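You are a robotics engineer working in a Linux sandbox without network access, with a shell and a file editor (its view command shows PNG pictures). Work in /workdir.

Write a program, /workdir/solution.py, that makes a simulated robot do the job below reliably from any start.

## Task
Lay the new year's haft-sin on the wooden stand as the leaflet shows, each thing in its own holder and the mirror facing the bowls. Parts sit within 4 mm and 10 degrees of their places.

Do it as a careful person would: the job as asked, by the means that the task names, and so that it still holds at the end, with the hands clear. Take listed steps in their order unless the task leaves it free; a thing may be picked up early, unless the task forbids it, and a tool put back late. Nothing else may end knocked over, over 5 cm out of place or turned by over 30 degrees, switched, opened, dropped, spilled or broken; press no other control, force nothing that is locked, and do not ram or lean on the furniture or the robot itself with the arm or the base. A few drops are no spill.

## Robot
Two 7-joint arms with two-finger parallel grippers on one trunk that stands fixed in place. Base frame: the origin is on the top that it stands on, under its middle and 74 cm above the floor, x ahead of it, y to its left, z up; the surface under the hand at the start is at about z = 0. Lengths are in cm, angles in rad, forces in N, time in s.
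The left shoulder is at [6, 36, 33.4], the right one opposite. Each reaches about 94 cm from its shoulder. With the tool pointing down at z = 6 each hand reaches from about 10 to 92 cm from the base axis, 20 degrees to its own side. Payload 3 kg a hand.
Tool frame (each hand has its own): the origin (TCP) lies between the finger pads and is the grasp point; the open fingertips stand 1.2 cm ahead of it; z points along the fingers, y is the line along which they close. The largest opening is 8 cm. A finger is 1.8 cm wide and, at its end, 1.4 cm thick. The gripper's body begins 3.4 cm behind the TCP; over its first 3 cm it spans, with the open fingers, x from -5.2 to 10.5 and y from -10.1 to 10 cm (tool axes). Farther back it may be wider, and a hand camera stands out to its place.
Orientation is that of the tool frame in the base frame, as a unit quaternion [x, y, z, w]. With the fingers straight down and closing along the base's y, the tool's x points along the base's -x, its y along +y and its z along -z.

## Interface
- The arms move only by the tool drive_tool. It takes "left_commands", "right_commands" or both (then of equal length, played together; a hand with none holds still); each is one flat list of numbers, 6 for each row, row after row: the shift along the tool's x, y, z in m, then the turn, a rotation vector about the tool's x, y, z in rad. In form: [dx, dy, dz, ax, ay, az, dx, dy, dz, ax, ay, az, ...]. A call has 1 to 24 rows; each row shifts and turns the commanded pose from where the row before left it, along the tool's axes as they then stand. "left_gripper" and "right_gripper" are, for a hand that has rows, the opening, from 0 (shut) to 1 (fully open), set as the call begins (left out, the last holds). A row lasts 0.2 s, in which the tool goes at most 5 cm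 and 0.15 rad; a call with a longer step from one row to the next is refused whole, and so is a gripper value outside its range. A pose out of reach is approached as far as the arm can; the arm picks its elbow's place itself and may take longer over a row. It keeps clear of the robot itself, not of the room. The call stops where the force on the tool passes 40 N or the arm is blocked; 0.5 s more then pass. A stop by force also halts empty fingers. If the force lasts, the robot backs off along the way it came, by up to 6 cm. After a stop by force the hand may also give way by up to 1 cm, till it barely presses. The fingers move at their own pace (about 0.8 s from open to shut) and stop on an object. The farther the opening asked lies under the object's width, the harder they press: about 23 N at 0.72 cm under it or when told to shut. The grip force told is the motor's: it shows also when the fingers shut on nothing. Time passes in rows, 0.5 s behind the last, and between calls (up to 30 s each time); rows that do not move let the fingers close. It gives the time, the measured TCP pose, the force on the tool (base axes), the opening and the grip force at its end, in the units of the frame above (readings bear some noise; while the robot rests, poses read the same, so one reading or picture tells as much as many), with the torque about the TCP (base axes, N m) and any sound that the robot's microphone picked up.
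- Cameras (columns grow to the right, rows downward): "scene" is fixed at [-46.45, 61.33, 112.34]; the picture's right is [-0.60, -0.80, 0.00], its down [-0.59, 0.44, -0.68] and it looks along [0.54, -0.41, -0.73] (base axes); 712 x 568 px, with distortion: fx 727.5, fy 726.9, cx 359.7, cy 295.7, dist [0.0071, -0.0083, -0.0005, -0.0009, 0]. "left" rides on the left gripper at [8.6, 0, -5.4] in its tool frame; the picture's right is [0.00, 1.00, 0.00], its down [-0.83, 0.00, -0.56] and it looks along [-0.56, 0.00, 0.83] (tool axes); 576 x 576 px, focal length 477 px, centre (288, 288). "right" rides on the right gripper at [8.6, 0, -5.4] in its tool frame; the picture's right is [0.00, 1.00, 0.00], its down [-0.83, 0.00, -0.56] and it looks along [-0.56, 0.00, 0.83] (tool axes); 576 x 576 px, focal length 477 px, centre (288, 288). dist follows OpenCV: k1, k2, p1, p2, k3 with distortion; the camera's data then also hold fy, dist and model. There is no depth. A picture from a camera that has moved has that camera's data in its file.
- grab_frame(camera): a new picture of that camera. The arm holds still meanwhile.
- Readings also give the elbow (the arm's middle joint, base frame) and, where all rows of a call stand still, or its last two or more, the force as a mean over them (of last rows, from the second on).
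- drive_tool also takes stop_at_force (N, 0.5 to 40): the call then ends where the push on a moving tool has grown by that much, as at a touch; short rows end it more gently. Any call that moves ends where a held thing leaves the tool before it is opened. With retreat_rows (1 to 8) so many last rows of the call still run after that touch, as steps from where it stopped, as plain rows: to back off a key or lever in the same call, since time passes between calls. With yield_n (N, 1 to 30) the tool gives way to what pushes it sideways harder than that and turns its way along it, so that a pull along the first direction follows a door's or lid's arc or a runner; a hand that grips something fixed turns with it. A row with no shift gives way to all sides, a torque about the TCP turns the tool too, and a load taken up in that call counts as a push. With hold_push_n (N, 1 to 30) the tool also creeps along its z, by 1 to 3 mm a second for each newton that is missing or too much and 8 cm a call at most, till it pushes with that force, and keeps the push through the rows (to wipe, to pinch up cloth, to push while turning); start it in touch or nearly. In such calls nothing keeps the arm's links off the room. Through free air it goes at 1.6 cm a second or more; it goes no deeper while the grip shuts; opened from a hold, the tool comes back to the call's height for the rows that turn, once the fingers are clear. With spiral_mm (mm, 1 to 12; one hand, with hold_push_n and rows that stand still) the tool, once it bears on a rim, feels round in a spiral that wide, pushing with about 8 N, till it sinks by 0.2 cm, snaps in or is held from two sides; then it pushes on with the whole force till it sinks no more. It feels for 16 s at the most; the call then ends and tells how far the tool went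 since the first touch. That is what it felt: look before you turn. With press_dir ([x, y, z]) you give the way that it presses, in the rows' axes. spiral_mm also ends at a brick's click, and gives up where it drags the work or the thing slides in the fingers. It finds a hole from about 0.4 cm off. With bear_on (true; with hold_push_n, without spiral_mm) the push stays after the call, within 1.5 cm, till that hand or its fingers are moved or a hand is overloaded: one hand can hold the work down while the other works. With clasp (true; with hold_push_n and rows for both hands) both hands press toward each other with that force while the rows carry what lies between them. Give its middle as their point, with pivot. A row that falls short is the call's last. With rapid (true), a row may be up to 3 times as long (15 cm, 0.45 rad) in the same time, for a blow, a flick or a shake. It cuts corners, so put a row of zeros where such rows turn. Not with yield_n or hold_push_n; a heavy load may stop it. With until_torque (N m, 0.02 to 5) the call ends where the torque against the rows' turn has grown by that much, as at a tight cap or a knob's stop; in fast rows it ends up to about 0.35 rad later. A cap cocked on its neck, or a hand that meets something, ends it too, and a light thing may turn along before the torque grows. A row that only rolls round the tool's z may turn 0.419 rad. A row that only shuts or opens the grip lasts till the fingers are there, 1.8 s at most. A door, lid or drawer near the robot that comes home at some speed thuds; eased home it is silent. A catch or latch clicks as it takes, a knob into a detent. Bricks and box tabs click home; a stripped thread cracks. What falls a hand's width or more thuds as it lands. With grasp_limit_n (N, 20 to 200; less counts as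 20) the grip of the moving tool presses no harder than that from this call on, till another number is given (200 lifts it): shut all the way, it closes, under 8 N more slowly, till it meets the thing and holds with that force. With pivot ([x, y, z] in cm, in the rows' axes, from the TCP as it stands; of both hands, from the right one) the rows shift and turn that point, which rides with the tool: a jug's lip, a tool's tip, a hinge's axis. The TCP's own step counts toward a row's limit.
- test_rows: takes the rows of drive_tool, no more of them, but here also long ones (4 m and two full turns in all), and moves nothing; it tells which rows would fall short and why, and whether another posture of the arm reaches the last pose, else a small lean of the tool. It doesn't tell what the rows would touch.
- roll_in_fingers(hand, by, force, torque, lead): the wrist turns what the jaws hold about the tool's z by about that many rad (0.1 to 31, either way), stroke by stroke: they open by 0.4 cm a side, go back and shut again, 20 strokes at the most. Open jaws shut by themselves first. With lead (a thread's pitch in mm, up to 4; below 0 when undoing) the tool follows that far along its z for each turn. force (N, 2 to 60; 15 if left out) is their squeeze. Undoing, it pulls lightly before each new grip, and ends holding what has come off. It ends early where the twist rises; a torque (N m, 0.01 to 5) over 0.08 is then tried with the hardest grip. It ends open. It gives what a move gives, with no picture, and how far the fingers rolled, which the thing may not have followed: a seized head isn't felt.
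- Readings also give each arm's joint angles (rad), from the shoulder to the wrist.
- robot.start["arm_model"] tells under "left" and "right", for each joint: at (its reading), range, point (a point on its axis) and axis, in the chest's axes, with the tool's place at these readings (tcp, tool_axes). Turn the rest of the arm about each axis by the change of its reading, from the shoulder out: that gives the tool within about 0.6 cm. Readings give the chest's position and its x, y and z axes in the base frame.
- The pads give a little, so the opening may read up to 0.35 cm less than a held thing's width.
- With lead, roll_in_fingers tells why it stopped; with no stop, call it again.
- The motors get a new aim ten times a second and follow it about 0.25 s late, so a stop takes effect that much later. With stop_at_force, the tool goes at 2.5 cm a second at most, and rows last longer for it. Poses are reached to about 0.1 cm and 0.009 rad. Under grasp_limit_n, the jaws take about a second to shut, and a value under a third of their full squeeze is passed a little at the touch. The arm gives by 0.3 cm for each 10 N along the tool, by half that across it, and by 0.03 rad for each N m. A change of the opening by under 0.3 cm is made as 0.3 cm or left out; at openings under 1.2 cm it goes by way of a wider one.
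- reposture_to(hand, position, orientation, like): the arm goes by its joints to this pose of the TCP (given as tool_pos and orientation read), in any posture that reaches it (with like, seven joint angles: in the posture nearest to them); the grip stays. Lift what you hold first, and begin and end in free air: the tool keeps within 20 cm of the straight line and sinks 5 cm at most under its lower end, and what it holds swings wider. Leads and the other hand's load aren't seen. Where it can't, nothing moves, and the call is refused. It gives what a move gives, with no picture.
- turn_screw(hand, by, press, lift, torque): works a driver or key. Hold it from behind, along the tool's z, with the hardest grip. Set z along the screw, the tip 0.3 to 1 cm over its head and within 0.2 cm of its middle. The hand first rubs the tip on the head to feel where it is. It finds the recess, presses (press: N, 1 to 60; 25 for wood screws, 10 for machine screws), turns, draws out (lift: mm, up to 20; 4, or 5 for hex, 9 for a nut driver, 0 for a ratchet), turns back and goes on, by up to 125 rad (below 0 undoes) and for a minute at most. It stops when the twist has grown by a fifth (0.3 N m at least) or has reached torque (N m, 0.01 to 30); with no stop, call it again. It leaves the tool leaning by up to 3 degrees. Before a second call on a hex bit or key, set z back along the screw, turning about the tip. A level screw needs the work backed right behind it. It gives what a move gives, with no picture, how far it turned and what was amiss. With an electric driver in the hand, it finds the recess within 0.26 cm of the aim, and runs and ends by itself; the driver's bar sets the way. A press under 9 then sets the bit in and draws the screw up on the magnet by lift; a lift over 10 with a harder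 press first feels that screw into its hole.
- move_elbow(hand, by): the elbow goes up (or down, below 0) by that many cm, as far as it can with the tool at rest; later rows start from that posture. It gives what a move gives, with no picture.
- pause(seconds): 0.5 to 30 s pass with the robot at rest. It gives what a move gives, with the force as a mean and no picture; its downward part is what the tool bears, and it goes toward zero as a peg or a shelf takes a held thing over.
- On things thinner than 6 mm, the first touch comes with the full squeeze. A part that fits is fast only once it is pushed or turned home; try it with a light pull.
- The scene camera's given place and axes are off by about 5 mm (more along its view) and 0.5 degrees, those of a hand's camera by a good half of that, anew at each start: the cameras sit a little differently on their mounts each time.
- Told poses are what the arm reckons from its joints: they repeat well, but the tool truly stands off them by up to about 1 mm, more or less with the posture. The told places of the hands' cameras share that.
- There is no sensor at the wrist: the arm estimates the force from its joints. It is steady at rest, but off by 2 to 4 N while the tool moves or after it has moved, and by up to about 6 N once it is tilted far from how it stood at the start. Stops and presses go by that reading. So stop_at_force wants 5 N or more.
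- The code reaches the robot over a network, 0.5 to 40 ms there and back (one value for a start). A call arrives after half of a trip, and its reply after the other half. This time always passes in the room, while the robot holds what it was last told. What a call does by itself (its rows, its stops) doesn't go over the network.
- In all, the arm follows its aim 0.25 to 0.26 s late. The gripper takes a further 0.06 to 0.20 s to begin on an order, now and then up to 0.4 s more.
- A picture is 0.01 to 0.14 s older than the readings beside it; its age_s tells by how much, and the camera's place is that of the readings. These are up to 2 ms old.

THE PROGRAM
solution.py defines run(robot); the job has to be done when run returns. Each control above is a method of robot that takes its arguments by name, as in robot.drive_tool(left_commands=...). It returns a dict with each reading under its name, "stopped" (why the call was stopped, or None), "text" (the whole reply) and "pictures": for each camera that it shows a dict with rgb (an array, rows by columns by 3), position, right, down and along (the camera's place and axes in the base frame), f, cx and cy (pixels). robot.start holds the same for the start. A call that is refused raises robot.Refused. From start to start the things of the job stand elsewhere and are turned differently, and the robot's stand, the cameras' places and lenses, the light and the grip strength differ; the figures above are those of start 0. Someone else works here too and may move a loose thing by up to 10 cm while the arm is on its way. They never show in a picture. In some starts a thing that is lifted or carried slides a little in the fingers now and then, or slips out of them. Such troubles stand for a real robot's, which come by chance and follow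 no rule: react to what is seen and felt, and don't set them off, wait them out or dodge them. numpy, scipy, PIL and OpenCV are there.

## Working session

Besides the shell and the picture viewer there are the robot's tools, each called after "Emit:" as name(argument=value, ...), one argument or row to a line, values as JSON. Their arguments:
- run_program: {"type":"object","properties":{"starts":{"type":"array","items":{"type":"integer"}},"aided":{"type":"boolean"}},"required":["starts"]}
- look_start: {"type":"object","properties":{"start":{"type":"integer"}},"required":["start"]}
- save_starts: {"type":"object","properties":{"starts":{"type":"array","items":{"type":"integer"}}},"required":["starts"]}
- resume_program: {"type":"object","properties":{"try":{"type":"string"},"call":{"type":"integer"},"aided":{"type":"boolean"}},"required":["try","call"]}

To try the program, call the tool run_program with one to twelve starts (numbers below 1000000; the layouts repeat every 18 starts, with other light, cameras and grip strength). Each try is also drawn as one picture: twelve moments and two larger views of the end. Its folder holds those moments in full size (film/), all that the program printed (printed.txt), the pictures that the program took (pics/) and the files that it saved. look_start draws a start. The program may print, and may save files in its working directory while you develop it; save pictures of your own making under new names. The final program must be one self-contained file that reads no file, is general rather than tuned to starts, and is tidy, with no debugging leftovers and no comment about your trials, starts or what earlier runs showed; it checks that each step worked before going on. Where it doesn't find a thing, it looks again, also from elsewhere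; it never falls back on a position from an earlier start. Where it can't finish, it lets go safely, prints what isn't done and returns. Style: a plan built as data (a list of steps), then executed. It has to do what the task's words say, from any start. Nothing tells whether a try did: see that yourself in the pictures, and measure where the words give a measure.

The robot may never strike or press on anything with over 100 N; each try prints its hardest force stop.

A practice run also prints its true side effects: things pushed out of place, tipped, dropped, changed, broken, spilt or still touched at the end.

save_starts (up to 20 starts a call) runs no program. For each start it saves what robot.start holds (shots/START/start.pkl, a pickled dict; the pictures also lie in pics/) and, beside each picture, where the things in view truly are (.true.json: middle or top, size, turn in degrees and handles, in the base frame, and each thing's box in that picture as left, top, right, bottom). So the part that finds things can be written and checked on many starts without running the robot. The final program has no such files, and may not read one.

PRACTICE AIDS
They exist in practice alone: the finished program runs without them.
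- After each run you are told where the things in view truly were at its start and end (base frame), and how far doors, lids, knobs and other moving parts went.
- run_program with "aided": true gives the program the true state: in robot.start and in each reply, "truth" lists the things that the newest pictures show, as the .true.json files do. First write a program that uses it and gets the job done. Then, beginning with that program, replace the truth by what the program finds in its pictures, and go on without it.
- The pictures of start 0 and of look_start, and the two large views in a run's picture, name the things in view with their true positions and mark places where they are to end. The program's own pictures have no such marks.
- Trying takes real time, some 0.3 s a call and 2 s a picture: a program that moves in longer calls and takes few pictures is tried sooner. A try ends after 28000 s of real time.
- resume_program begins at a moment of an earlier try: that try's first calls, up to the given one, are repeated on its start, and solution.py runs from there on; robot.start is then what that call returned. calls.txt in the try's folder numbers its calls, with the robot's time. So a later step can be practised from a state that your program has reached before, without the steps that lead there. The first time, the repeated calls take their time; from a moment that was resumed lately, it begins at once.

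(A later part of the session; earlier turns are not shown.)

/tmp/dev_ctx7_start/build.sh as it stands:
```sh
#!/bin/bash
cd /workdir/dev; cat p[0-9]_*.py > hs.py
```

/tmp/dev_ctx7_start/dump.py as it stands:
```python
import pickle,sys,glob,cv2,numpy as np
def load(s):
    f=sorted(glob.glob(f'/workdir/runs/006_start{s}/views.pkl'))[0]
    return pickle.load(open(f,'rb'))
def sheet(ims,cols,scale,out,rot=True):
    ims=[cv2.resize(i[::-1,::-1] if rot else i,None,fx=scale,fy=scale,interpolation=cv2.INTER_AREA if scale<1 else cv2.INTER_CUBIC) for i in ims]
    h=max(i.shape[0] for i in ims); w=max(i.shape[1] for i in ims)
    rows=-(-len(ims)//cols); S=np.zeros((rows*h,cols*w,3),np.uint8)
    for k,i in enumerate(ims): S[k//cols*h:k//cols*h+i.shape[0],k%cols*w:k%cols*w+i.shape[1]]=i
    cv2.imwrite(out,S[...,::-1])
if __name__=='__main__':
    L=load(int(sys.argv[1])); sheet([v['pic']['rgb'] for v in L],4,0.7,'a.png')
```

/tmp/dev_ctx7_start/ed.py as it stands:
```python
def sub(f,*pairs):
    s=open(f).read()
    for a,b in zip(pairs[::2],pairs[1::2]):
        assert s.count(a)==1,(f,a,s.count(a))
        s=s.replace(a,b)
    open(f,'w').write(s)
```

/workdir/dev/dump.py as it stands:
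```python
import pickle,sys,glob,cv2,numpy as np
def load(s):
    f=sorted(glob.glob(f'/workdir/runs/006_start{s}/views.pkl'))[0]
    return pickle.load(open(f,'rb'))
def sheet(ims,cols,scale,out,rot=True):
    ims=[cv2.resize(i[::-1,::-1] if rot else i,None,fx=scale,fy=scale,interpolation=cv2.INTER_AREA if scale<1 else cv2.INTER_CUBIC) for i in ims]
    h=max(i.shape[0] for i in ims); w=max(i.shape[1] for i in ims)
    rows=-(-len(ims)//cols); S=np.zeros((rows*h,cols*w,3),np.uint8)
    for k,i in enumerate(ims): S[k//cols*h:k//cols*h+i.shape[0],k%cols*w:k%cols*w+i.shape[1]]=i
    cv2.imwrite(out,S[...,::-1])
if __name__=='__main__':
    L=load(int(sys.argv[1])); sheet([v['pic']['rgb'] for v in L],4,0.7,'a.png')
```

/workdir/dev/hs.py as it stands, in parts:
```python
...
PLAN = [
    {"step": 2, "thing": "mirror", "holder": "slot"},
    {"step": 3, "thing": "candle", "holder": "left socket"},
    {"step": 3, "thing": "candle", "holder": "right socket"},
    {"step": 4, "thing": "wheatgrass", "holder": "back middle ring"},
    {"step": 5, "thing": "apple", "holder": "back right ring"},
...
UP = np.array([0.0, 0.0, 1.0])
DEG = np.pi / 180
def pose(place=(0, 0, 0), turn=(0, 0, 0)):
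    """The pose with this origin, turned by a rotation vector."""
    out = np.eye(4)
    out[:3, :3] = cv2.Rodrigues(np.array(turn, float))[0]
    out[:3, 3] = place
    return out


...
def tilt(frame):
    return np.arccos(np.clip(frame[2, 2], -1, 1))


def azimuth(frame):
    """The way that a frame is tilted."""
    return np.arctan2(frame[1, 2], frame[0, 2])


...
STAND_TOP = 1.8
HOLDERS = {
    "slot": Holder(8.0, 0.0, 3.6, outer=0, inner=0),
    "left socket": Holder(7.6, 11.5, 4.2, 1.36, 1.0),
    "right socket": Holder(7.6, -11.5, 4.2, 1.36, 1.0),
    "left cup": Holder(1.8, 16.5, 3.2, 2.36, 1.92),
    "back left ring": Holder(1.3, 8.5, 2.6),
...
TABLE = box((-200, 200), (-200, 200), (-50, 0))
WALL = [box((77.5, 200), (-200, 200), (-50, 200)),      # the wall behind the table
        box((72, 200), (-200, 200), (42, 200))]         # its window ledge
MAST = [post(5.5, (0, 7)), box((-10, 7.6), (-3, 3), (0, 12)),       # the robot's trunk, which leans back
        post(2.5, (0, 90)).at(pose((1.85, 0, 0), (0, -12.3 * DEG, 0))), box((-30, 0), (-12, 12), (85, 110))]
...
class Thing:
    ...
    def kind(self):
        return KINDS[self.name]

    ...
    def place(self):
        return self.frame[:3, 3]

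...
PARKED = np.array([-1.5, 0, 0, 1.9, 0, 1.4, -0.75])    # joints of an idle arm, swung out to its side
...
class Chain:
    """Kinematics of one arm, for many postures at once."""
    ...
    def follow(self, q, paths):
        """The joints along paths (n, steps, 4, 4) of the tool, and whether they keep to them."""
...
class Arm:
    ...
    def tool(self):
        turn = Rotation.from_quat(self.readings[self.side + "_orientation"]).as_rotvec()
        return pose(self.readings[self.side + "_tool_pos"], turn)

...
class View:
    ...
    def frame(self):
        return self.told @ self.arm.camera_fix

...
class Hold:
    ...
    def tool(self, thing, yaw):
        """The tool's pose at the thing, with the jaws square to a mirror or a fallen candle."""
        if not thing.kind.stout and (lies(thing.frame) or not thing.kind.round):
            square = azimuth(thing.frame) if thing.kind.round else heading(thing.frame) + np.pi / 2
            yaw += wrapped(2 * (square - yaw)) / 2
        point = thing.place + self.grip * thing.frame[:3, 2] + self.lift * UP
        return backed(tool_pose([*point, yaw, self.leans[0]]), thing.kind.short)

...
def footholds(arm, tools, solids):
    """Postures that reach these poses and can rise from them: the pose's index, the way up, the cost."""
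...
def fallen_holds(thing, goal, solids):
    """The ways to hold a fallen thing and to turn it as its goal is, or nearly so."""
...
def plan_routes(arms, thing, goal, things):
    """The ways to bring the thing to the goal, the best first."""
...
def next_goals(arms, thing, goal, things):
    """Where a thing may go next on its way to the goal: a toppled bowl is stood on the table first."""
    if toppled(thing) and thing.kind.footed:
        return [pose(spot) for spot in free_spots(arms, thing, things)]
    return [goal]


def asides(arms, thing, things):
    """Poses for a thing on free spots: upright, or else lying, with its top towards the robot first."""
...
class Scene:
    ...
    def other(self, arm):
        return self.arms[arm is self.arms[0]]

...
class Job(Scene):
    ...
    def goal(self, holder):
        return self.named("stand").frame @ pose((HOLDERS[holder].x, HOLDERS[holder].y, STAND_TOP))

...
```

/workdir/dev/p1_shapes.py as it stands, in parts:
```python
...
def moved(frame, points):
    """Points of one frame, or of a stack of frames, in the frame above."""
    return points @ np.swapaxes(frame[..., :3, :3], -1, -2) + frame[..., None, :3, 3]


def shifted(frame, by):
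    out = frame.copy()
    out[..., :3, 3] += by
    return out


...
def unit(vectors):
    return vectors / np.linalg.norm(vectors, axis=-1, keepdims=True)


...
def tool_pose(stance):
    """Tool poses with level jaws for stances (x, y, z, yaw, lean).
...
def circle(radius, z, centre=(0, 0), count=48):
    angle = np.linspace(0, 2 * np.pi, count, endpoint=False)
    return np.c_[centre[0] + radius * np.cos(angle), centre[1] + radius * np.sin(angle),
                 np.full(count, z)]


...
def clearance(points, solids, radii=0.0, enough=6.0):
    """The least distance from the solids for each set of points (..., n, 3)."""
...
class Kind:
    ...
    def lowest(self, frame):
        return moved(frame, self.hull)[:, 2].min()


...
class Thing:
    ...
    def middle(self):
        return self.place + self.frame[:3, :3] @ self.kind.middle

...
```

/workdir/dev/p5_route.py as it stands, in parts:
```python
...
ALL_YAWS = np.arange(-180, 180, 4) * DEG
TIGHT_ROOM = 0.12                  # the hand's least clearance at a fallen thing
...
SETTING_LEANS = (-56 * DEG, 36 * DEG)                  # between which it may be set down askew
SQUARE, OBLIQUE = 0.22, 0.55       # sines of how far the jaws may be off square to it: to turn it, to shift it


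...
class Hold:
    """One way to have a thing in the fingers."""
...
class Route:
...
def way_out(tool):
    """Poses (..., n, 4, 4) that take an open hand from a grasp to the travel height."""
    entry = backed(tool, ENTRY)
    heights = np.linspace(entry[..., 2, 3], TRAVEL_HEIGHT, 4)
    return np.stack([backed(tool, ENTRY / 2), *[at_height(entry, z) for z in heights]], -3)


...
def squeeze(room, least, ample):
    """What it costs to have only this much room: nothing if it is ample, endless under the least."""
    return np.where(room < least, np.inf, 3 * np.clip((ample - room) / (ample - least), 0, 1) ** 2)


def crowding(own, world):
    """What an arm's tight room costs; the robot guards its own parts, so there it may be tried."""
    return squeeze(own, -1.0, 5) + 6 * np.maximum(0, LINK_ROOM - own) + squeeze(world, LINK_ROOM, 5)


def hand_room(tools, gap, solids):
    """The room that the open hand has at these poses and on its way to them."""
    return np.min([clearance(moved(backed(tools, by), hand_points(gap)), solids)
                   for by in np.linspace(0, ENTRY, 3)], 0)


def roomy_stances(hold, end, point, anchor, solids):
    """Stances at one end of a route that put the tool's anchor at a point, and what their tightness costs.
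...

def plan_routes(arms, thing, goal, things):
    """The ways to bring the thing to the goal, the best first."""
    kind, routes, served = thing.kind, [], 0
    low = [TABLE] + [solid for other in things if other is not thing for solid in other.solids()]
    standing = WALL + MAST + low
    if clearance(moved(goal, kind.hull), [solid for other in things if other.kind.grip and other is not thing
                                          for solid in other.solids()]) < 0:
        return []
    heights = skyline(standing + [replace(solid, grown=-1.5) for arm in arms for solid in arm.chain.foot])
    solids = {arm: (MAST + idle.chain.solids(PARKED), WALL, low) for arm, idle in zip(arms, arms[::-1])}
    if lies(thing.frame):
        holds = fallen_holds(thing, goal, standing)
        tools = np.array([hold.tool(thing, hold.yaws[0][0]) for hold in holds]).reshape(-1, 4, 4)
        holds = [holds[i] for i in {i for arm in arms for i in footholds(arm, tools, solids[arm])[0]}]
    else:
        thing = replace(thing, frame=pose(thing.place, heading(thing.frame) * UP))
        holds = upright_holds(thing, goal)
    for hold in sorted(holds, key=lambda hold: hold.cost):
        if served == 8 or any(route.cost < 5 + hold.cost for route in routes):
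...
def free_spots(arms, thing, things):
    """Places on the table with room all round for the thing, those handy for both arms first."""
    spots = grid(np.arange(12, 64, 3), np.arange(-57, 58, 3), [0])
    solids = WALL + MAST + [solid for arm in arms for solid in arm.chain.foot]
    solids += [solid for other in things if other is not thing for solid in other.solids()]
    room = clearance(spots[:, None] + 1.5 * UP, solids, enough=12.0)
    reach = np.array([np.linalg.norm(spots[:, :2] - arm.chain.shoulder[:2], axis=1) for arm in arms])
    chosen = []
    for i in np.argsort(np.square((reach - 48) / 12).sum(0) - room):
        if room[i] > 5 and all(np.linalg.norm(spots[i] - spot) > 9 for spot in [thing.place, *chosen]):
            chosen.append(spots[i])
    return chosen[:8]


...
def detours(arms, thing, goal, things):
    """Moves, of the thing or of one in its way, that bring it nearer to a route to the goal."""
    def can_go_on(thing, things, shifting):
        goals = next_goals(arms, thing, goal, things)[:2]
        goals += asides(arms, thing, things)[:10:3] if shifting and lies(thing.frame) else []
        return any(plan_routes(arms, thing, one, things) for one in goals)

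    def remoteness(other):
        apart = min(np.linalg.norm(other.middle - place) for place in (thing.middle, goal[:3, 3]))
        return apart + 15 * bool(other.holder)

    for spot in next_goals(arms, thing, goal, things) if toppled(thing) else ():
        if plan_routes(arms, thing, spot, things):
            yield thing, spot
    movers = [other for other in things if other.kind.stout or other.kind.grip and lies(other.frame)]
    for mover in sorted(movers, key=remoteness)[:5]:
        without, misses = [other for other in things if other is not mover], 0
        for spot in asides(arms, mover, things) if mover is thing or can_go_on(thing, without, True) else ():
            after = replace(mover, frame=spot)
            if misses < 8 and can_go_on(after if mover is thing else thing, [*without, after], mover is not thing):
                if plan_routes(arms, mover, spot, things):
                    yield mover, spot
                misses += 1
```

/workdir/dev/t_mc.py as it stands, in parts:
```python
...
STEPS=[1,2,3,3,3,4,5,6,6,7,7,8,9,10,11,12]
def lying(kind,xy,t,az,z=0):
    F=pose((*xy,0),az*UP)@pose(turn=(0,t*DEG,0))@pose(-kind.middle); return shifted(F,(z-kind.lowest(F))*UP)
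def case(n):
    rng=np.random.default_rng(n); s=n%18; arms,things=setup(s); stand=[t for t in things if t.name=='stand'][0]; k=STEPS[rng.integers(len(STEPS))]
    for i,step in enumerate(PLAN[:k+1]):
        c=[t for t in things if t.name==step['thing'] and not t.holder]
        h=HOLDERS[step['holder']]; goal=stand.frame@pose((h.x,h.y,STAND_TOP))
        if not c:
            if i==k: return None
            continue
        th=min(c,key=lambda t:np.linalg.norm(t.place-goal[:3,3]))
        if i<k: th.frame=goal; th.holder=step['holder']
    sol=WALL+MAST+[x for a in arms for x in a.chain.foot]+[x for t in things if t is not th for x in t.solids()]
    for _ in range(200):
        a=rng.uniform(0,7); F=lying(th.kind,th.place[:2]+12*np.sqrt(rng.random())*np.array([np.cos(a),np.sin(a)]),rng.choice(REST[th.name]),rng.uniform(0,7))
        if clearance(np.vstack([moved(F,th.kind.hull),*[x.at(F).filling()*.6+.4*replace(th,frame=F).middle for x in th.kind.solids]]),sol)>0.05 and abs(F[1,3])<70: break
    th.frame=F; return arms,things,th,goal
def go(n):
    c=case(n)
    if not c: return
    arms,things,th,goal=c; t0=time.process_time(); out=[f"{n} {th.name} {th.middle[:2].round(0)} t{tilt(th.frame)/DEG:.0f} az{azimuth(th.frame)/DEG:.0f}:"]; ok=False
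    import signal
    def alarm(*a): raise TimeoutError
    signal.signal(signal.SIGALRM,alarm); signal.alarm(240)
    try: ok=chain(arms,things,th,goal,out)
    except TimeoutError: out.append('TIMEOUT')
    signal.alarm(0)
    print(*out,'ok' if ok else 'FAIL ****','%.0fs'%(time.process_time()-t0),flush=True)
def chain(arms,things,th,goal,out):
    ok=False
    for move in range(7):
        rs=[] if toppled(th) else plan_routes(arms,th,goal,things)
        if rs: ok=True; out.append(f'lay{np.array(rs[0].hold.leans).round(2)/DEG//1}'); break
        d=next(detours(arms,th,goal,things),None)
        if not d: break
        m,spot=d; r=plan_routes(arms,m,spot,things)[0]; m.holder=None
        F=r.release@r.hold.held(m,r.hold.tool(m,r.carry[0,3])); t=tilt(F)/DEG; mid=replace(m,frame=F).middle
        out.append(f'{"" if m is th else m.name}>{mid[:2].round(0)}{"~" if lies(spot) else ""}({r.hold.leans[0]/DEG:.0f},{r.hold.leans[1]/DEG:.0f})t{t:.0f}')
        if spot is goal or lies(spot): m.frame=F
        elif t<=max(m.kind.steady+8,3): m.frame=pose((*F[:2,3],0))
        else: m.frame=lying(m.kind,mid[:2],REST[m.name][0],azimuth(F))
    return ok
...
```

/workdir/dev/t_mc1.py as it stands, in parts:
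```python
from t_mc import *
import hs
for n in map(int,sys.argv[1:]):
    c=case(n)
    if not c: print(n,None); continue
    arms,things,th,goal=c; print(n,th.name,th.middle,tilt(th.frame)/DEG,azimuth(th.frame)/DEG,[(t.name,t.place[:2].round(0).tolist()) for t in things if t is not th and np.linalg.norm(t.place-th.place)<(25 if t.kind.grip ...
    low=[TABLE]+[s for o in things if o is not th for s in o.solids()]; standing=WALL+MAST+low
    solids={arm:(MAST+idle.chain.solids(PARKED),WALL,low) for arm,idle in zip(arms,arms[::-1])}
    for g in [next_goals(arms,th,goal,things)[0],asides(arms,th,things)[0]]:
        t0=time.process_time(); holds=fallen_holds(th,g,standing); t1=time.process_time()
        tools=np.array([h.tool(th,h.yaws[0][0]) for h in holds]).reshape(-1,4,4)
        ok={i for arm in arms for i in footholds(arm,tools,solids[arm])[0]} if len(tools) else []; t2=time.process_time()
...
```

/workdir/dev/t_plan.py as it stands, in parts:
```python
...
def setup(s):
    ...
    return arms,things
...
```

```bash
cd /workdir/dev; mkdir -p bak13; cp p*.py hs.py bak13/
cat > t_case.py <<'EOF'
from t_mc import *
CASES={'a':(111,'wheatgrass',(72.7,43.5),93,37),'b':(115,'wheatgrass',(17.8,28.0),93,-127),'c':(103,'wheatgrass',(51.2,3.2),93,None)}
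def make(s,name,xy,t,az):
    arms,things=setup(s%18); stand=[t for t in things if t.name=='stand'][0]
    for step in PLAN:
        c=[t for t in things if t.name==step['thing'] and not t.holder]; h=HOLDERS[step['holder']]; goal=stand.frame@pose((h.x,h.y,STAND_TOP))
        th=min(c,key=lambda t:np.linalg.norm(t.place-goal[:3,3]))
        if step['thing']==name: break
        th.frame=goal; th.holder=step['holder']
    th.frame=lying(th.kind,xy,t,az*DEG); return arms,things,th,goal
def why(arms,things,th,goal):
    print(th.name,th.middle,tilt(th.frame)/DEG,azimuth(th.frame)/DEG,[(t.name,t.place[:2].round(0).tolist()) for t in things if t is not th and np.linalg.norm(t.place-th.place)<(20 if t.kind.grip else 35)])
    low=[TABLE]+[s for o in things if o is not th for s in o.solids()]; standing=WALL+MAST+low
    solids={arm:(MAST+idle.chain.solids(PARKED),WALL,low) for arm,idle in zip(arms,arms[::-1])}
    for g in [next_goals(arms,th,goal,things)[0],asides(arms,th,things)[0]]:
        holds=fallen_holds(th,g,standing)
        tools=np.array([h.tool(th,h.yaws[0][0]) for h in holds]).reshape(-1,4,4)
        ok={i for arm in arms for i in footholds(arm,tools,solids[arm])[0]} if len(tools) else []
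        rs=plan_routes(arms,th,g,things)
        print('  holds',len(holds),'reach',len(ok),'routes',len(rs),[(round(holds[i].yaws[0][0]/DEG),round(holds[i].leans[0]/DEG)) for i in (list(ok) or range(len(holds)))[:10]])
if __name__=='__main__':
    for k in 'ab': why(*make(*CASES[k]))
    for az in range(0,360,45): why(*make(*CASES['c'][:4],az))
EOF
export OMP_NUM_THREADS=1 OPENBLAS_NUM_THREADS=1; time python t_case.py; grep -h FOUND ../runs/037_start115/trace.txt | head -3; grep -h -B3 -A6 "SEARCH ('wheat" ../runs/037_start115/trace.txt | head -30 | cut -c1-170
```

```text
wheatgrass [72.7  43.5   2.76] 93.0 37.0 [('rack', [40.0, 53.0])]
  holds 0 reach 0 routes 0 []
  holds 34 reach 12 routes 0 [(385, 30), (385, 30), (193, -50), (193, -50), (205, -50), (205, -50), (217, -50), (373, 20), (373, 20), (373, 30)]
wheatgrass [17.8  28.    2.76] 93.0 -127.00000000000001 [('apple', [18.0, 46.0]), ('rack', [43.0, 36.0]), ('stand', [33.0, 5.0])]
  holds 30 reach 0 routes 0 [(-127, -46), (-127, -46), (-115, -46), (-115, -46), (41, 29), (41, 29), (41, 34), (41, 34), (41, 39), (41, 39)]
  holds 170 reach 4 routes 0 [(29, -50), (29, -50), (41, -50), (29, -40)]
wheatgrass [51.2   3.2   2.76] 93.0 0.0 [('mirror', [41.0, 10.0]), ('candle', [41.0, -2.0]), ('candle', [41.0, 22.0]), ('yellow egg', [49.0, -6.0]), ('stand', [33.0, 10.0]), ('leaflet', [55.0, -19.0]), ('egg rest', [43.0, -22.0])]
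  holds 0 reach 0 routes 0 []
  holds 29 reach 27 routes 8 [(0, -10), (0, -10), (0, 0), (0, 0), (0, 10), (0, 10), (12, -10), (12, -10), (12, 0), (12, 0)]
wheatgrass [51.2   3.2   2.76] 93.0 45.0 [('mirror', [41.0, 10.0]), ('candle', [41.0, -2.0]), ('yellow egg', [49.0, -6.0]), ('stand', [33.0, 10.0]), ('leaflet', [55.0, -19.0]), ('egg rest', [43.0, -22.0])]
  holds 0 reach 0 routes 0 []
  holds 10 reach 10 routes 7 [(201, -10), (201, 0), (201, 0), (201, 10), (201, 10), (213, 0), (381, -10), (381, 0), (381, 0), (381, 10)]
wheatgrass [51.2   3.2   2.76] 93.0 90.0 [('mirror', [41.0, 10.0]), ('candle', [41.0, -2.0]), ('yellow egg', [49.0, -6.0]), ('stand', [33.0, 10.0]), ('leaflet', [55.0, -19.0]), ('egg rest', [43.0, -22.0])]
  holds 0 reach 0 routes 0 []
  holds 0 reach 0 routes 0 []
wheatgrass [51.2   3.2   2.76] 93.0 135.0 [('mirror', [41.0, 10.0]), ('candle', [41.0, -2.0]), ('yellow egg', [49.0, -6.0]), ('stand', [33.0, 10.0]), ('leaflet', [55.0, -19.0]), ('egg rest', [43.0, -22.0])]
  holds 0 reach 0 routes 0 []
  holds 1 reach 0 routes 0 [(315, 10)]
wheatgrass [51.2   3.2   2.76] 93.0 180.0 [('mirror', [41.0, 10.0]), ('candle', [41.0, -2.0]), ('yellow egg', [49.0, -6.0]), ('stand', [33.0, 10.0]), ('leaflet', [55.0, -19.0]), ('egg rest', [43.0, -22.0])]
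  holds 0 reach 0 routes 0 []
  holds 0 reach 0 routes 0 []
wheatgrass [51.2   3.2   2.76] 93.0 -135.0 [('mirror', [41.0, 10.0]), ('candle', [41.0, -2.0]), ('yellow egg', [49.0, -6.0]), ('stand', [33.0, 10.0]), ('leaflet', [55.0, -19.0]), ('egg rest', [43.0, -22.0])]
  holds 0 reach 0 routes 0 []
  holds 0 reach 0 routes 0 []
wheatgrass [51.2   3.2   2.76] 93.0 -90.00000000000001 [('mirror', [41.0, 10.0]), ('candle', [41.0, -2.0]), ('candle', [41.0, 22.0]), ('yellow egg', [49.0, -6.0]), ('stand', [33.0, 10.0]), ('leaflet', [55.0, -19.0]), ('egg rest', [43.0, -22.0])]
  holds 0 reach 0 routes 0 []
  holds 8 reach 6 routes 4 [(-78, 0), (-66, -10), (78, -50), (102, 0), (114, 0), (114, 0)]
wheatgrass [51.2   3.2   2.76] 93.0 -45.000000000000014 [('mirror', [41.0, 10.0]), ('candle', [41.0, -2.0]), ('candle', [41.0, 22.0]), ('yellow egg', [49.0, -6.0]), ('stand', [33.0, 10.0]), ('leaflet', [55.0, -19.0]), ('egg rest', [43.0, -22.0])]
  holds 0 reach 0 routes 0 []
  holds 2 reach 2 routes 0 [(-45, -10), (303, -10)]
  FOUND [17.83 28.    2.77] tilt 94 az -128 q1.00 a0.64 err [ 0.03 -0.1   1.33] truetilt 93 v 41
  FOUND [17.86 27.98  2.89] tilt 90 az -126 q1.00 a0.67 err [ 0.06 -0.12  1.39] truetilt 93 v 53
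  FOUND [17.89 27.95  2.87] tilt 91 az -126 q1.00 a0.67 err [ 0.09 -0.15  1.38] truetilt 93 v 68
LAY inspect t 281.8 call 179
   v33 stand a0.80 [-0.   -0.02  0.  ]
   v33 stand a0.80 [-0.02  0.02  0.  ]
  SEARCH ('wheatgrass',) [26.73 38.74  2.  ]
  FOUND [17.83 28.    2.77] tilt 94 az -128 q1.00 a0.64 err [ 0.03 -0.1   1.33] truetilt 93 v 41
   v[33, 34, 35, 36] sits mirror q0.63 a0.61 change [ 0.03  0.04  0.    0.39 -0.15 -0.  ] tilt 0.4 err [ 0.   -0.01  0.  ] truetilt 0
  sits True mirror off [0.03 0.04 0.  ] tilt 0.4 q0.63
   v[42, 43, 44] sits mirror q0.78 a0.60 change [-0.02  0.02 -0.17 -0.11  0.71 -0.  ] tilt 0.7 err [-0.05 -0.03 -0.17] truetilt 0
  sits True mirror off [-0.02  0.02 -0.17] tilt 0.7 q0.78
   v[33, 34, 35] sits candle q0.86 a0.60 change [-0.07  0.07  0.    0.51  0.11 -0.  ] tilt 0.5 err [-0.05  0.03  0.  ] truetilt 0
--
LAY inspect t 352.1 call 222
   v45 stand a0.81 [-0.   -0.01  0.  ]
   v45 stand a0.81 [ 0.01 -0.01  0.  ]
  SEARCH ('wheatgrass',) [17.83 28.    2.  ]
  FOUND [17.86 27.98  2.89] tilt 90 az -126 q1.00 a0.67 err [ 0.06 -0.12  1.39] truetilt 93 v 53
   v[45, 46, 47, 48] sits mirror q0.68 a0.60 change [ 0.03  0.04  0.    0.25 -0.19  0.  ] tilt 0.3 err [ 0. -0.  0.] truetilt 0
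  sits True mirror off [0.03 0.04 0.  ] tilt 0.3 q0.68
   v[54, 55, 56] sits mirror q1.00 a0.74 change [ 0.07  0.03 -0.17  0.04 -0.29  0.  ] tilt 0.3 err [ 0.04 -0.02 -0.17] truetilt 0
  sits True mirror off [ 0.07  0.03 -0.17] tilt 0.3 q1.00
   v[45, 46, 47] sits candle q0.87 a0.61 change [-0.09  0.08  0.    0.52  0.38  0.  ] tilt 0.6 err [-0.08  0.03  0.  ] truetilt 0
--
LAY inspect t 477.1 call 274
   v60 stand a0.81 [ 0.   -0.01  0.  ]
   v60 stand a0.81 [ 0.01 -0.01  0.  ]
  SEARCH ('wheatgrass',) [17.86 27.98  2.  ]
  FOUND [17.89 27.95  2.87] tilt 91 az -126 q1.00 a0.67 err [ 0.09 -0.15  1.38] truetilt 93 v 68
   v[60, 61, 62, 63] sits mirror q0.64 a0.60 change [ 0.02  0.04  0.    0.37 -0.19 -0.  ] tilt 0.4 err [-0.   -0.01  0.  ] truetilt 0
  sits True mirror off [0.02 0.04 0.  ] tilt 0.4 q0.64
   v[69, 70, 71] sits mirror q1.00 a0.72 change [ 0.05  0.02 -0.17 -0.06 -0.09 -0.  ] tilt 0.1 err [ 0.02 -0.03 -0.17] truetilt 0
real	1m12.505s
user	1m12.384s
sys	0m0.088s
```

```bash
cd /workdir/dev; grep -n "CELL\b\|MAP_CORNER\|MAP_CELLS" p4_find.py p3_sight.py | head -3; cat ed.py; python - <<'EOF'
from ed import sub
sub('t_mc.py',"k=STEPS[rng.integers(len(STEPS))]","k=STEPS[rng.integers(len(STEPS))]; k=3 if n>=1000 else k; k=int(rng.integers(1,3)) if n>=2000 else k")
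sub('t_mc.py',"    th.frame=F; return arms,things,th,goal","""    if n>=1000:
        d=rng.choice([-1,1])*np.array([-np.sin(azimuth(F)),np.cos(azimuth(F)),0])
        for _ in range(int(max(0,rng.uniform(-20,60)))):
            G=shifted(F,.2*d)
            if clearance(moved(G,th.kind.hull),sol)<0.03 or abs(G[1,3])>70: break
            F=G
    th.frame=F; return arms,things,th,goal""")
EOF
export OMP_NUM_THREADS=1 OPENBLAS_NUM_THREADS=1; sed -i 's/signal.alarm(240)/signal.alarm(150)/' t_mc.py; timeout 570 python t_mc.py 1000 1040 > mc1.txt; grep -c "ok" mc1.txt; grep FAIL mc1.txt | cut -c1-150; awk '{s+=$NF} END{print s/NR}' mc1.txt
```

```text
p4_find.py:14:    scores = np.ones((len(headings), *MAP_CELLS), np.float32)
p4_find.py:17:            cells = np.rint(moved(pose(turn=(0, 0, yaw)), points)[:, :2] / CELL).astype(int)
p4_find.py:21:    standing_out = cv2.GaussianBlur(best, (0, 0), 1) - 0.6 * cv2.GaussianBlur(best, (0, 0), 4 / CELL)
def sub(f,*pairs):
    s=open(f).read()
    for a,b in zip(pairs[::2],pairs[1::2]):
        assert s.count(a)==1,(f,a,s.count(a))
        s=s.replace(a,b)
    open(f,'w').write(s)
34
1006 wheatgrass [70. 16.] t93 az95: FAIL **** 68s
1008 wheatgrass [64.  9.] t93 az35: FAIL **** 83s
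1026 wheatgrass [54.  8.] t93 az14: FAIL **** 105s
1033 wheatgrass [19. 31.] t93 az-117: FAIL **** 100s
19.9737
```

```bash
cd /workdir/dev; export OMP_NUM_THREADS=1 OPENBLAS_NUM_THREADS=1; grep -n "^CELL\|^MAP_" p*.py; cut -c1-170 mc1.txt | grep -v FAIL | awk 'NF>9' | head -24; python t_mc1.py 1006 1008 1026 1033 | cut -c1-230
```

```text
p3_sight.py:5:CELL, MAP_CORNER, MAP_CELLS = 0.5, (-15.0, -95.0), (210, 380)      # the map of the table
1001 wheatgrass [34.  8.] t93 az-16: >[57. -6.](39,-54)t0 lay[-58. -58.] ok 4s
1002 wheatgrass [18. 10.] t93 az162: >[15. -6.](39,-54)t0 lay[-58. -58.] ok 7s
1000 wheatgrass [14. 14.] t93 az82: >[60.  0.]~(0,0)t93 >[54. -0.](29,-56)t8 lay[-58. -58.] ok 15s
1003 wheatgrass [47. 34.] t93 az-95: >[57. 15.](39,-54)t0 lay[-62. -62.] ok 8s
1005 wheatgrass [46. 42.] t93 az-104: >[57. -0.](39,-54)t0 lay[-58. -58.] ok 7s
1007 wheatgrass [20.  2.] t93 az79: >[12. 15.](34,-56)t3 lay[-62. -62.] ok 6s
1009 wheatgrass [20.  7.] t93 az113: >[57.  9.](29,-56)t8 lay[-58. -58.] ok 8s
1010 wheatgrass [64. 11.] t93 az164: >[57.  9.](34,-56)t3 lay[-58. -58.] ok 10s
1011 wheatgrass [64. 44.] t93 az33: >[33. -9.]~(0,0)t93 >[ 12. -12.](-46,36)t11 lay[-58. -58.] ok 18s
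1012 wheatgrass [61. 20.] t93 az-15: >[63. 15.]~(0,0)t93 >[54. 15.](29,-56)t8 lay[-58. -58.] ok 21s
1013 wheatgrass [30. 29.] t93 az-150: >[57.  3.]~(-10,-10)t93 >[54.  9.](29,-56)t8 lay[-58. -58.] ok 18s
1014 wheatgrass [28. 47.] t93 az38: >[54. 15.](39,-54)t0 lay[-58. -58.] ok 14s
1016 wheatgrass [56. -5.] t93 az-127: >[54. -9.](34,-56)t3 lay[-58. -58.] ok 5s
1015 wheatgrass [23. 30.] t93 az37: >[57. 21.](-46,36)t11 lay[-58. -58.] ok 15s
1018 wheatgrass [13. 24.] t93 az-33: >[60.  0.](39,-54)t0 lay[-58. -58.] ok 7s
1019 wheatgrass [21. 11.] t93 az-28: >[57. -6.](39,-54)t0 lay[-58. -58.] ok 4s
1020 wheatgrass [18. -1.] t93 az-164: >[15. -6.](29,-56)t8 lay[-58. -58.] ok 4s
1021 wheatgrass [64. 31.] t93 az45: >[57. 15.]~(-10,-10)t93 >[54. 21.](34,-56)t3 lay[-58. -58.] ok 15s
1023 wheatgrass [52. 35.] t93 az-60: >[57. -0.](39,-54)t0 lay[-58. -58.] ok 7s
1017 wheatgrass [32. 53.] t93 az-120: >[60. 12.]~(0,0)t93 >[54. 12.](29,-56)t8 blue egg>[ 21. -21.](0,0)t0 lay[-58. -58.] ok 43s
1025 wheatgrass [ 8. 16.] t93 az-99: >[54. -6.](39,-54)t0 lay[-58. -58.] ok 6s
1024 wheatgrass [62. 22.] t93 az-5: >[63.  4.]~(-10,-10)t93 >[15. -0.](-46,36)t11 lay[-62. -62.] ok 26s
1027 wheatgrass [16.  1.] t93 az-21: >[57.  9.](29,-56)t8 lay[-58. -58.] ok 5s
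1028 wheatgrass [58.  8.] t93 az35: >[57. 15.]~(0,0)t93 >[54.  6.](34,-56)t3 lay[-58. -58.] ok 20s
1006 wheatgrass [69.69 16.16  2.76] 93.0 95.28328886763052 [('apple', [52.0, 8.0]), ('rack', [43.0, 32.0])]
  holds 0 reach 0 routes 0 0.4 0.0 0.4 []
  holds 0 reach 0 routes 0 1.3 0.0 1.4 []
1008 wheatgrass [64.16  8.87  2.76] 93.0 34.560864316757474 [('mirror', [41.0, 10.0]), ('candle', [41.0, -2.0]), ('candle', [41.0, 22.0]), ('leaflet', [52.0, -19.0]), ('egg rest', [43.0, -22.0]), ('stand', [33.0, 10.0])]
  holds 0 reach 0 routes 0 0.6 0.0 0.6 []
  holds 0 reach 0 routes 0 1.8 0.0 1.9 []
1026 wheatgrass [54.48  7.73  2.76] 93.0 14.260467749618774 [('mirror', [41.0, 10.0]), ('candle', [41.0, -2.0]), ('candle', [41.0, 22.0]), ('leaflet', [52.0, -19.0]), ('egg rest', [43.0, -22.0]), ('stand', [33.0, 10.0])]
  holds 0 reach 0 routes 0 0.8 0.0 0.8 []
  holds 0 reach 0 routes 0 2.5 0.0 2.6 []
1033 wheatgrass [19.04 30.96  2.76] 93.0 -117.33880234120738 [('apple', [18.0, 46.0]), ('rack', [43.0, 36.0]), ('stand', [33.0, 5.0]), ('samanu', [5.0, 16.0])]
  holds 30 reach 0 routes 0 0.6 0.2 0.8 []
  holds 167 reach 5 routes 0 1.4 0.6 2.0 [(51, -50), (39, -50), (39, -50), (39, -40), (51, -50)]
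```

```bash
cd /workdir/dev; export OMP_NUM_THREADS=1 OPENBLAS_NUM_THREADS=1; python - <<'EOF'
from ed import sub
sub('p5_route.py',
'''SQUARE, OBLIQUE = 0.22, 0.55       # sines of how far the jaws may be off square to it: to turn it, to shift it
''','''SQUARE, OBLIQUE = 0.22, 0.55       # sines of how far the jaws may be off square to it, to turn or to shift it
PUSH_LENGTHS = np.arange(10.0)     # of a push that frees a thing which the jaws can't get round
PUSH_LEANS = np.array([0, -20, -40, 25]) * DEG
''',
'''def plan_routes(arms, thing, goal, things):
    """The ways to bring the thing to the goal, the best first."""
    kind, routes, served = thing.kind, [], 0
    low = [TABLE] + [solid for other in things if other is not thing for solid in other.solids()]
    standing = WALL + MAST + low
''','''def surroundings(arms, thing, things):
    """All that stands round a thing, and the same sorted for each arm as Chain.room takes it."""
    low = [TABLE] + [solid for other in things if other is not thing for solid in other.solids()]
    return WALL + MAST + low, {arm: (MAST + idle.chain.solids(PARKED), WALL, low)
                               for arm, idle in zip(arms, arms[::-1])}


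def hindrances(arms, thing, things):
    """What is in a thing's way on the table."""
    feet = [solid for arm in arms for solid in arm.chain.foot]
    return WALL + MAST + feet + [solid for other in things if other is not thing for solid in other.solids()]


def plan_routes(arms, thing, goal, things):
    """The ways to bring the thing to the goal, the best first."""
    kind, routes, served = thing.kind, [], 0
    standing, solids = surroundings(arms, thing, things)
''',
'''    solids = {arm: (MAST + idle.chain.solids(PARKED), WALL, low) for arm, idle in zip(arms, arms[::-1])}
    if lies''','''    if lies''',
'''    solids = WALL + MAST + [solid for arm in arms for solid in arm.chain.foot]
    solids += [solid for other in things if other is not thing for solid in other.solids()]
    room = clearance(spots[:, None] + 1.5 * UP, solids, enough=12.0)
''','''    room = clearance(spots[:, None] + 1.5 * UP, hindrances(arms, thing, things), enough=12.0)
''',
'''            after = replace(mover, frame=spot)
            if misses < 8 and can_go_on(after if mover is thing else thing, [*without, after], mover is not thing):
                if plan_routes(arms, mover, spot, things):
                    yield mover, spot
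                misses += 1
''','''            after, itself = replace(mover, frame=spot), mover is thing
            if misses < 8 and can_go_on(after if itself else thing, [*without, after], not itself):
                if plan_routes(arms, mover, spot, things):
                    yield mover, spot
                misses += 1


def free_shifts(arms, thing, things):
    """Shifts along the table that nothing hinders, those that leave the thing most room first."""
    solids, points, found = hindrances(arms, thing, things), moved(thing.frame, thing.kind.hull), []
    for way in circle(1, 0, count=24):
        room = np.minimum.accumulate(clearance(points + PUSH_LENGTHS[:, None, None] * way, solids))
        shift = PUSH_LENGTHS[room > min(room[0], 0.5) - 0.15][-1] * way
        end = (thing.middle + shift) * (1, 1, 0)
        if np.linalg.norm(shift) > 2.5 and abs(end[1]) < max(60, abs(thing.middle[1])):
            low, high = clearance((end + np.outer((1, 7), UP))[:, None], solids, enough=14.0)
            found.append((0.1 * np.linalg.norm(end - (40, 0, 0)) - low - high, shift))
    return [shift for _, shift in sorted(found, key=lambda one: one[0])]


def pushes(arms, thing, things):
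    """Ways for shut fingers to push a thing into the open: arm, posture, and the tool's first and last pose."""
    standing, solids = surroundings(arms, thing, things)
    shifts = free_shifts(arms, thing, things) if thing.kind.lowest(thing.frame) < 0.4 else []
    for shift, aside, lean in product(shifts, (0, 0.4, -0.4), PUSH_LEANS):
        aim = thing.middle + aside * thing.kind.width * np.cross(UP, unit(shift))
        line = aim + max(0, 1.6 - aim[2]) * UP - np.outer(np.arange(0, 10, 0.25), unit(shift))
        behind = line[np.argmax(clearance(line[:, None], thing.solids()) > 2)]
        shut = Hold(0.0, (ALL_YAWS,), (lean,), grip=0.0, gap=0.0, room=TIGHT_ROOM)
        stances, tightness = roomy_stances(shut, 0, behind, np.zeros(3), standing + thing.solids())
        for arm in arms if len(stances) else ():
            index, rising, costs = footholds(arm, tool_pose(stances), solids[arm])
            along = np.stack([shifted(tool_pose(stances[index]), part * shift) for part in (0, 0.5, 1)], 1)
            q, arrives = arm.chain.follow(rising[:, 0], np.concatenate([along, way_out(along[:, -1])], 1))
            costs += (tightness[index] + crowding(*arm.chain.room(q, *solids[arm])).max(1)
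                      + squeeze(hand_room(along, 0, standing).min(1), TIGHT_ROOM, 1))
            for i in [i for i in np.argsort(costs) if arrives[i] and costs[i] < np.inf][:1]:
                yield arm, rising[i, -1], along[i, 0], along[i, -1]
''')
sub('t_mc.py','''        if not d: break
''','''        if not d:
            p=next(pushes(arms,th,things),None)
            if not p: break
            sh=p[3][:3,3]-p[2][:3,3]; out.append(f'PUSH{p[0].side[0]}{sh[:2].round(0)}lean{np.degrees(-np.arcsin(p[2][2,0])):.0f}'); th.frame=shifted(th.frame,sh*.9); continue
''')
EOF
./build.sh; cat >> t_case.py <<'EOF'
EOF
cat > t_case2.py <<'EOF'
from t_case import *
def one(c):
    arms,things,th,goal=make(*c); out=[str(c)]; t0=time.process_time(); ok=chain(arms,things,th,goal,out); print(*out,ok,'%.0fs'%(time.process_time()-t0),flush=True)
if __name__=='__main__':
    with Pool(2) as p: p.map(one,[CASES['a'],CASES['b'],*[(*CASES['c'][:4],az) for az in (90,135,-135,-45)]],1)
EOF
sed -i 's/signal.alarm(150)/signal.alarm(400)/' t_mc.py; timeout 560 python t_case2.py
```

```text
(111, 'wheatgrass', (72.7, 43.5), 93, 37) PUSHl[-2. -9.]lean25 >[33. -9.]~(-40,-40)t93 >[ 12. -12.](-46,36)t11 lay[-58. -58.] True 104s
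(115, 'wheatgrass', (17.8, 28.0), 93, -127) PUSHr[6. 6.]lean25 >[58. 21.]~(-40,-40)t93 >[51.  9.](39,-54)t0 lay[-58. -58.] True 141s
(103, 'wheatgrass', (51.2, 3.2), 93, 135) False 137s
(103, 'wheatgrass', (51.2, 3.2), 93, 90) PUSHl[-2. -3.]lean-40 PUSHr[2. 9.]lean0 >[57. 15.](39,-54)t0 lay[-62. -62.] True 222s
(103, 'wheatgrass', (51.2, 3.2), 93, -45) >[54. 24.]~(-10,-10)t93 >[57. 15.](34,-56)t3 lay[-58. -58.] True 30s
(103, 'wheatgrass', (51.2, 3.2), 93, -135) PUSHr[4. 2.]lean0 >[ 24. -19.]~(-40,-40)t93 >[57. 15.]~(0,0)t93 >[54. 21.](34,-56)t3 lay[-58. -58.] True 174s
```

```bash
cd /workdir/dev; cat t_slid.py | head -30; grep -n "def measured" -A22 p4_find.py; grep -n "def fit_outline" -A48 p3_sight.py; grep -n "sight_in_hand mirror" ../runs/037_start114/trace.txt | head -6 | cut -c1-190
```

```text
import re,sys,glob,numpy as np
np.set_printoptions(precision=2,suppress=True)
for run in sys.argv[1:]:
  for f in sorted(glob.glob(f'/workdir/runs/{run}_*/trace.txt')):
    out=[];first=False
    for l in open(f):
        if l.startswith('  held'): first=True
        if l.startswith('LAY'): name=l.split()[1]
        if 'DROP' in l: out.append(f'{name} DROP'+l.split('at')[1].strip())
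        m=re.search(r'sight_in_hand (.*) q.* change \[(.*?)\] tilt (\S+) err \[(.*?)\] truetilt (\d+)',l)
        if m and first:
            first=False; c=np.array(m[2].split(),float); e=np.array(m[4].split(),float)
            if int(m[5])>2 or abs(c[2]-e[2])>.3 or np.hypot(*c[:2])>.35 or np.hypot(*e[:2])>.35: out.append(f'{m[1]} change{c[:3]} err{e} tilt {m[3]}/{m[5]}')
    print(f.split('/')[3],*out,sep=' | ')
63:def measured(views, thing, things, spread, pivot=None):
64-    """The thing as its outline in the views places it."""
65-    masks = [view.mask_for(thing, things) for view in views]
66-    fit = fit_outline(views, masks, thing.kind, thing.frame, spread, pivot)
67-    seen = replace(thing, frame=fit.frame, agreed=fit.agreed)
68-    seen.quality = (max(likeness(view, seen) for view in views)
69-                    * min(1.0, fit.agreed / thing.kind.crisp) * min(1.0, fit.seen / 0.35))
70-    return seen
71-
72-
73-def remeasured(views, thing, things, across):
74-    """The thing where it rests, if it is no farther than this from where it was thought to be."""
75-    if lies(thing.frame):
76-        return measured(views, thing, things, (across, across, 0, 0, 0.03, 0.1), axial(thing))
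77-    swaying = {"mirror": (0, 0.07, 0.05), "candle": (0.02, 0.02, 0)}.get(thing.name, (0, 0, 0))
78-    return measured(views, thing, things, (across, across, 0, *swaying))
79-
80-
81-def axial(thing):
82-    """A level frame in the middle of a thing, with x the way that it is tilted."""
83-    return pose(thing.middle, azimuth(thing.frame) * UP)
84-
85-
173:def fit_outline(views, masks, kind, frame, spread, pivot=None, camera_spread=None):
174-    """Move a frame till the outlines of this kind of thing lie on the edges in the views.
175-
176-    spread tells how far it may be off along and about the axes of the pivot; with
177-    camera_spread the place of the views' camera on its hand is corrected too.
178-    """
179-    pivot = frame if pivot is None else pivot
180-    arm, first_fix = views[0].arm, views[0].arm.camera_fix
181-    scale = np.r_[spread, np.zeros(6) if camera_spread is None else camera_spread]
182-    loose = np.flatnonzero(scale)
183-
184-    def placed(values):
185-        change = np.zeros(12)
186-        change[loose] = values * scale[loose]
187-        return nudged(frame, pivot, change), pose(change[6:9], change[9:])
188-
189-    def linearised(values, reach):
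190-        """Edge strengths across all outlines, and how each value shifts the outlines."""
191-        steps = np.vstack([0 * values, 0.01 * np.eye(len(values))])
192-        frames, fixes = zip(*[placed(values + step) for step in steps])
193-        parts = [(view, mask, kind, frames) for view, mask in zip(views, masks)]
194-        if camera_spread is not None:
195-            parts += [(view, view.whole(), OPEN_PADS, [view.tool] * len(steps)) for view in views]
196-        strengths, slopes = [], []
197-        for view, mask, shown, places in parts:
198-            points, normals = view.contours(places[0], shown)
199-            pixels = np.array([view.project(moved(at, points), view.frame @ fix)
200-                               for at, fix in zip(places, fixes)])
201-            strengths.append(view.edges(pixels[0], normals, reach, mask, shown.vivid))
202-            slopes.append(((pixels[1:] - pixels[0]) * normals).sum(2).T / 0.01)
203-        return np.vstack(strengths), np.vstack(slopes)
204-
205-    values = np.zeros(len(loose))
206-    for width in (1.5, 0.5, 0.2) if camera_spread is None else ():
207-        slopes = linearised(values, 1)[1]
208-        reach = int(np.clip(width * np.percentile(np.abs(slopes).sum(1), 80), 2, 60))
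209-        strength = np.minimum(np.nan_to_num(linearised(values, reach)[0], nan=EDGE / 2), 3 * EDGE)
210-        strength = cv2.GaussianBlur(strength, (0, 1), 0.5 + reach / 12)
211-        every = -(-len(slopes) // 300)
212-        trials = width * CHANCE[:, :len(values)]
213-        columns = np.rint((trials @ slopes[::every].T + reach) / OFFSET_STEP).astype(int)
214-        worth = strength[np.arange(0, len(slopes), every), np.clip(columns, 0, strength.shape[1] - 1)]
215-        values = values + trials[np.argmax(worth.mean(1) * (1 - 0.02 * np.square(values + trials).sum(1)))]
216-    for reach in (2, 2, 2) if camera_spread is None else (10, 8, 6, 4, 3, 2, 2, 2):
217-        strength, slopes = linearised(values, reach)
218-        offsets = nearest_edges(strength, reach)
219-        found = ~np.isnan(offsets)
220-        step = np.zeros(len(values))
221-        for _ in range(4):
8:   v[19, 18] sight_in_hand mirror q0.78 a0.55 change [ 0.15  0.07 -0.07 -0.24  0.1   0.37] tilt 0.0 err [0.04 0.08 2.26] truetilt 0
9:   v[19, 18] sight_in_hand mirror q0.78 a0.55 change [ 0.18  0.09 -0.1  -0.16  0.42  0.77] tilt 0.4 err [0.07 0.08 2.23] truetilt 0
16:   v[22, 20, 21] sight_in_hand mirror q0.66 a0.49 change [ 0.13  0.05 -0.05 -0.42 -0.08 -0.01] tilt 0.3 err [-0.04  0.1   2.31] truetilt 0
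17:   v[22, 20, 21] sight_in_hand mirror q0.69 a0.53 change [ 0.24 -0.13  0.55  0.64  0.61 -0.08] tilt 1.0 err [-0.11  0.06  2.91] truetilt 0
21:   v[25, 23, 24] sight_in_hand mirror q0.74 a0.52 change [ 0.14  0.01  0.01 -0.63 -0.18 -0.65] tilt 0.2 err [-0.1   0.1   2.44] truetilt 0
22:   v[25, 23, 24] sight_in_hand mirror q0.71 a0.50 change [ 0.18 -0.13  0.53  0.9  -0.    0.06] tilt 1.4 err [-0.08  0.08  2.96] truetilt 0
```

```bash
cd /workdir/dev; export OMP_NUM_THREADS=1 OPENBLAS_NUM_THREADS=1; grep -n "def run_views" -A22 devlib.py; cat > t_sag.py <<'EOF'
from devlib import *
import glob
for run,ids in (('037_start114',[[19,18],[22,20,21],[25,23,24]]),('037_start110',[[19,18]]),('037_start112',[[19,18]])):
    V=pickle.load(open(f'/workdir/runs/{run}/views.pkl','rb'))
    print(run,len(V))
EOF
python t_sag.py; for r in 110 111 112 113 115; do grep -m2 "sight_in_hand mirror" ../runs/037_start$r/trace.txt | cut -c1-150; done
```

```text
50:def run_views(run,only=None):
51-    L=pickle.load(open(sorted(glob.glob(f'/workdir/runs/{run}*/views.pkl'),key=len)[0],'rb')); V=[]; white={}
52-    for i,v in enumerate(L):
53-        if only is not None and i not in only and i>8: V.append(None); continue
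54-        if v['pic']['rgb'].ndim<3: v['pic']['rgb']=cv2.imdecode(v['pic']['rgb'],1)
55-        a=FakeArm(v['side'],np.eye(4),v['pic']); a.camera_mount=v['mount']; a.camera_fix=v['fix']; a.gap=v['gap']; a.white=white.get(v['side'],a.white)
56-        w=View(a,v['pic']); w.rgb=v['pic']['rgb']; white[v['side']]=a.white; w.d=v; w.truth=v['truth']; w.things=[Thing(n,f,1,1,h) for n,f,h in v['things']]; V.append(w)
57-    return V
58-def show_fits(V,idx,cols=3,scale=1,out='a.png',only=None,pick=slice(None)):
59-    sheet([draw(V[i],[(f[3],KINDS[f[1]]) for f in V[i].d['fits'] if only is None or f[1]==only][pick],scale) for i in idx],cols,1,out)
60-def case_views(c):
61-    V=[]; white={}
62-    for v in c['views']:
63-        pic=dict(v['pic']); 
64-        if pic['rgb'].ndim<3: pic['rgb']=cv2.imdecode(pic['rgb'],1)
65-        a=FakeArm(v['side'],np.eye(4),pic); a.camera_mount=v['mount']; a.camera_fix=v['fix']; a.gap=v['gap']; a.white=white.get(v['side'],a.white)
66-        w=View(a,pic); w.rgb=pic['rgb']; white[v['side']]=a.white; w.d=v; w.truth=v['truth']; w.things=[Thing(n,f,1,1,h) for n,f,h in v['things']]; V.append(w)
67-    return V
68-def crop_at(v,p,size=110,scale=1.6,im=None):
69-    u=v.project(np.array(p,float)); return cv2.resize(cv2.getRectSubPix(v.rgb if im is None else im,(size,size),(float(u[0]),float(u[1]))),None,fx=scale,fy=scale,interpolation=cv2.INTER_CUBIC)
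70-def survey_views(run):
71-    L=pickle.load(open(f'/workdir/dev/sv/{run}.pkl','rb')); V=case_views(dict(views=L))
72-    n=next(i for i,v in enumerate(V) if len(v.things)>1); n=min(n,16)
037_start114 175
037_start110 129
037_start112 150
   v[19, 18] sight_in_hand mirror q1.00 a0.84 change [-0.08  0.    0.02  0.35 -0.08  0.08] tilt 0.1 err [0.1  0.04 0.02] truetilt 0
   v[19, 18] sight_in_hand mirror q1.00 a0.83 change [-0.08  0.02  0.01  0.39 -0.05  0.31] tilt 0.2 err [0.12 0.05 0.01] truetilt 0
   v[18, 17] sight_in_hand mirror q1.00 a0.93 change [ 0.06  0.02 -0.03  0.23  0.12  0.27] tilt 0.5 err [ 0.    0.12 -0.  ] truetilt 0
   v[18, 17] sight_in_hand mirror q1.00 a0.92 change [ 0.06  0.02 -0.04  0.26  0.14  0.35] tilt 0.5 err [ 0.01  0.12 -0.01] truetilt 0
   v[21, 20] sight_in_hand mirror q1.00 a0.86 change [-0.09  0.02  0.03  0.24  0.24  0.29] tilt 0.7 err [-0.03  0.16  0.05] truetilt 0
   v[21, 20] sight_in_hand mirror q1.00 a0.87 change [-0.11  0.04  0.03  0.22  0.22  0.5 ] tilt 0.7 err [-0.02  0.17  0.05] truetilt 0
   v[19, 18] sight_in_hand mirror q1.00 a0.88 change [-0.08 -0.02 -0.01 -0.21  0.33 -0.34] tilt 0.0 err [0.03 0.02 0.04] truetilt 0
   v[19, 18] sight_in_hand mirror q1.00 a0.86 change [-0.1  -0.02 -0.01 -0.19  0.24 -0.31] tilt 0.0 err [0.03 0.01 0.05] truetilt 0
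   v[21, 20] sight_in_hand mirror q1.00 a0.89 change [-0.13 -0.    0.04  0.38  0.25  0.12] tilt 0.9 err [0.1  0.15 0.06] truetilt 0
   v[21, 20] sight_in_hand mirror q1.00 a0.89 change [-0.14  0.    0.03  0.38  0.22  0.17] tilt 0.9 err [0.1  0.16 0.06] truetilt 0
```

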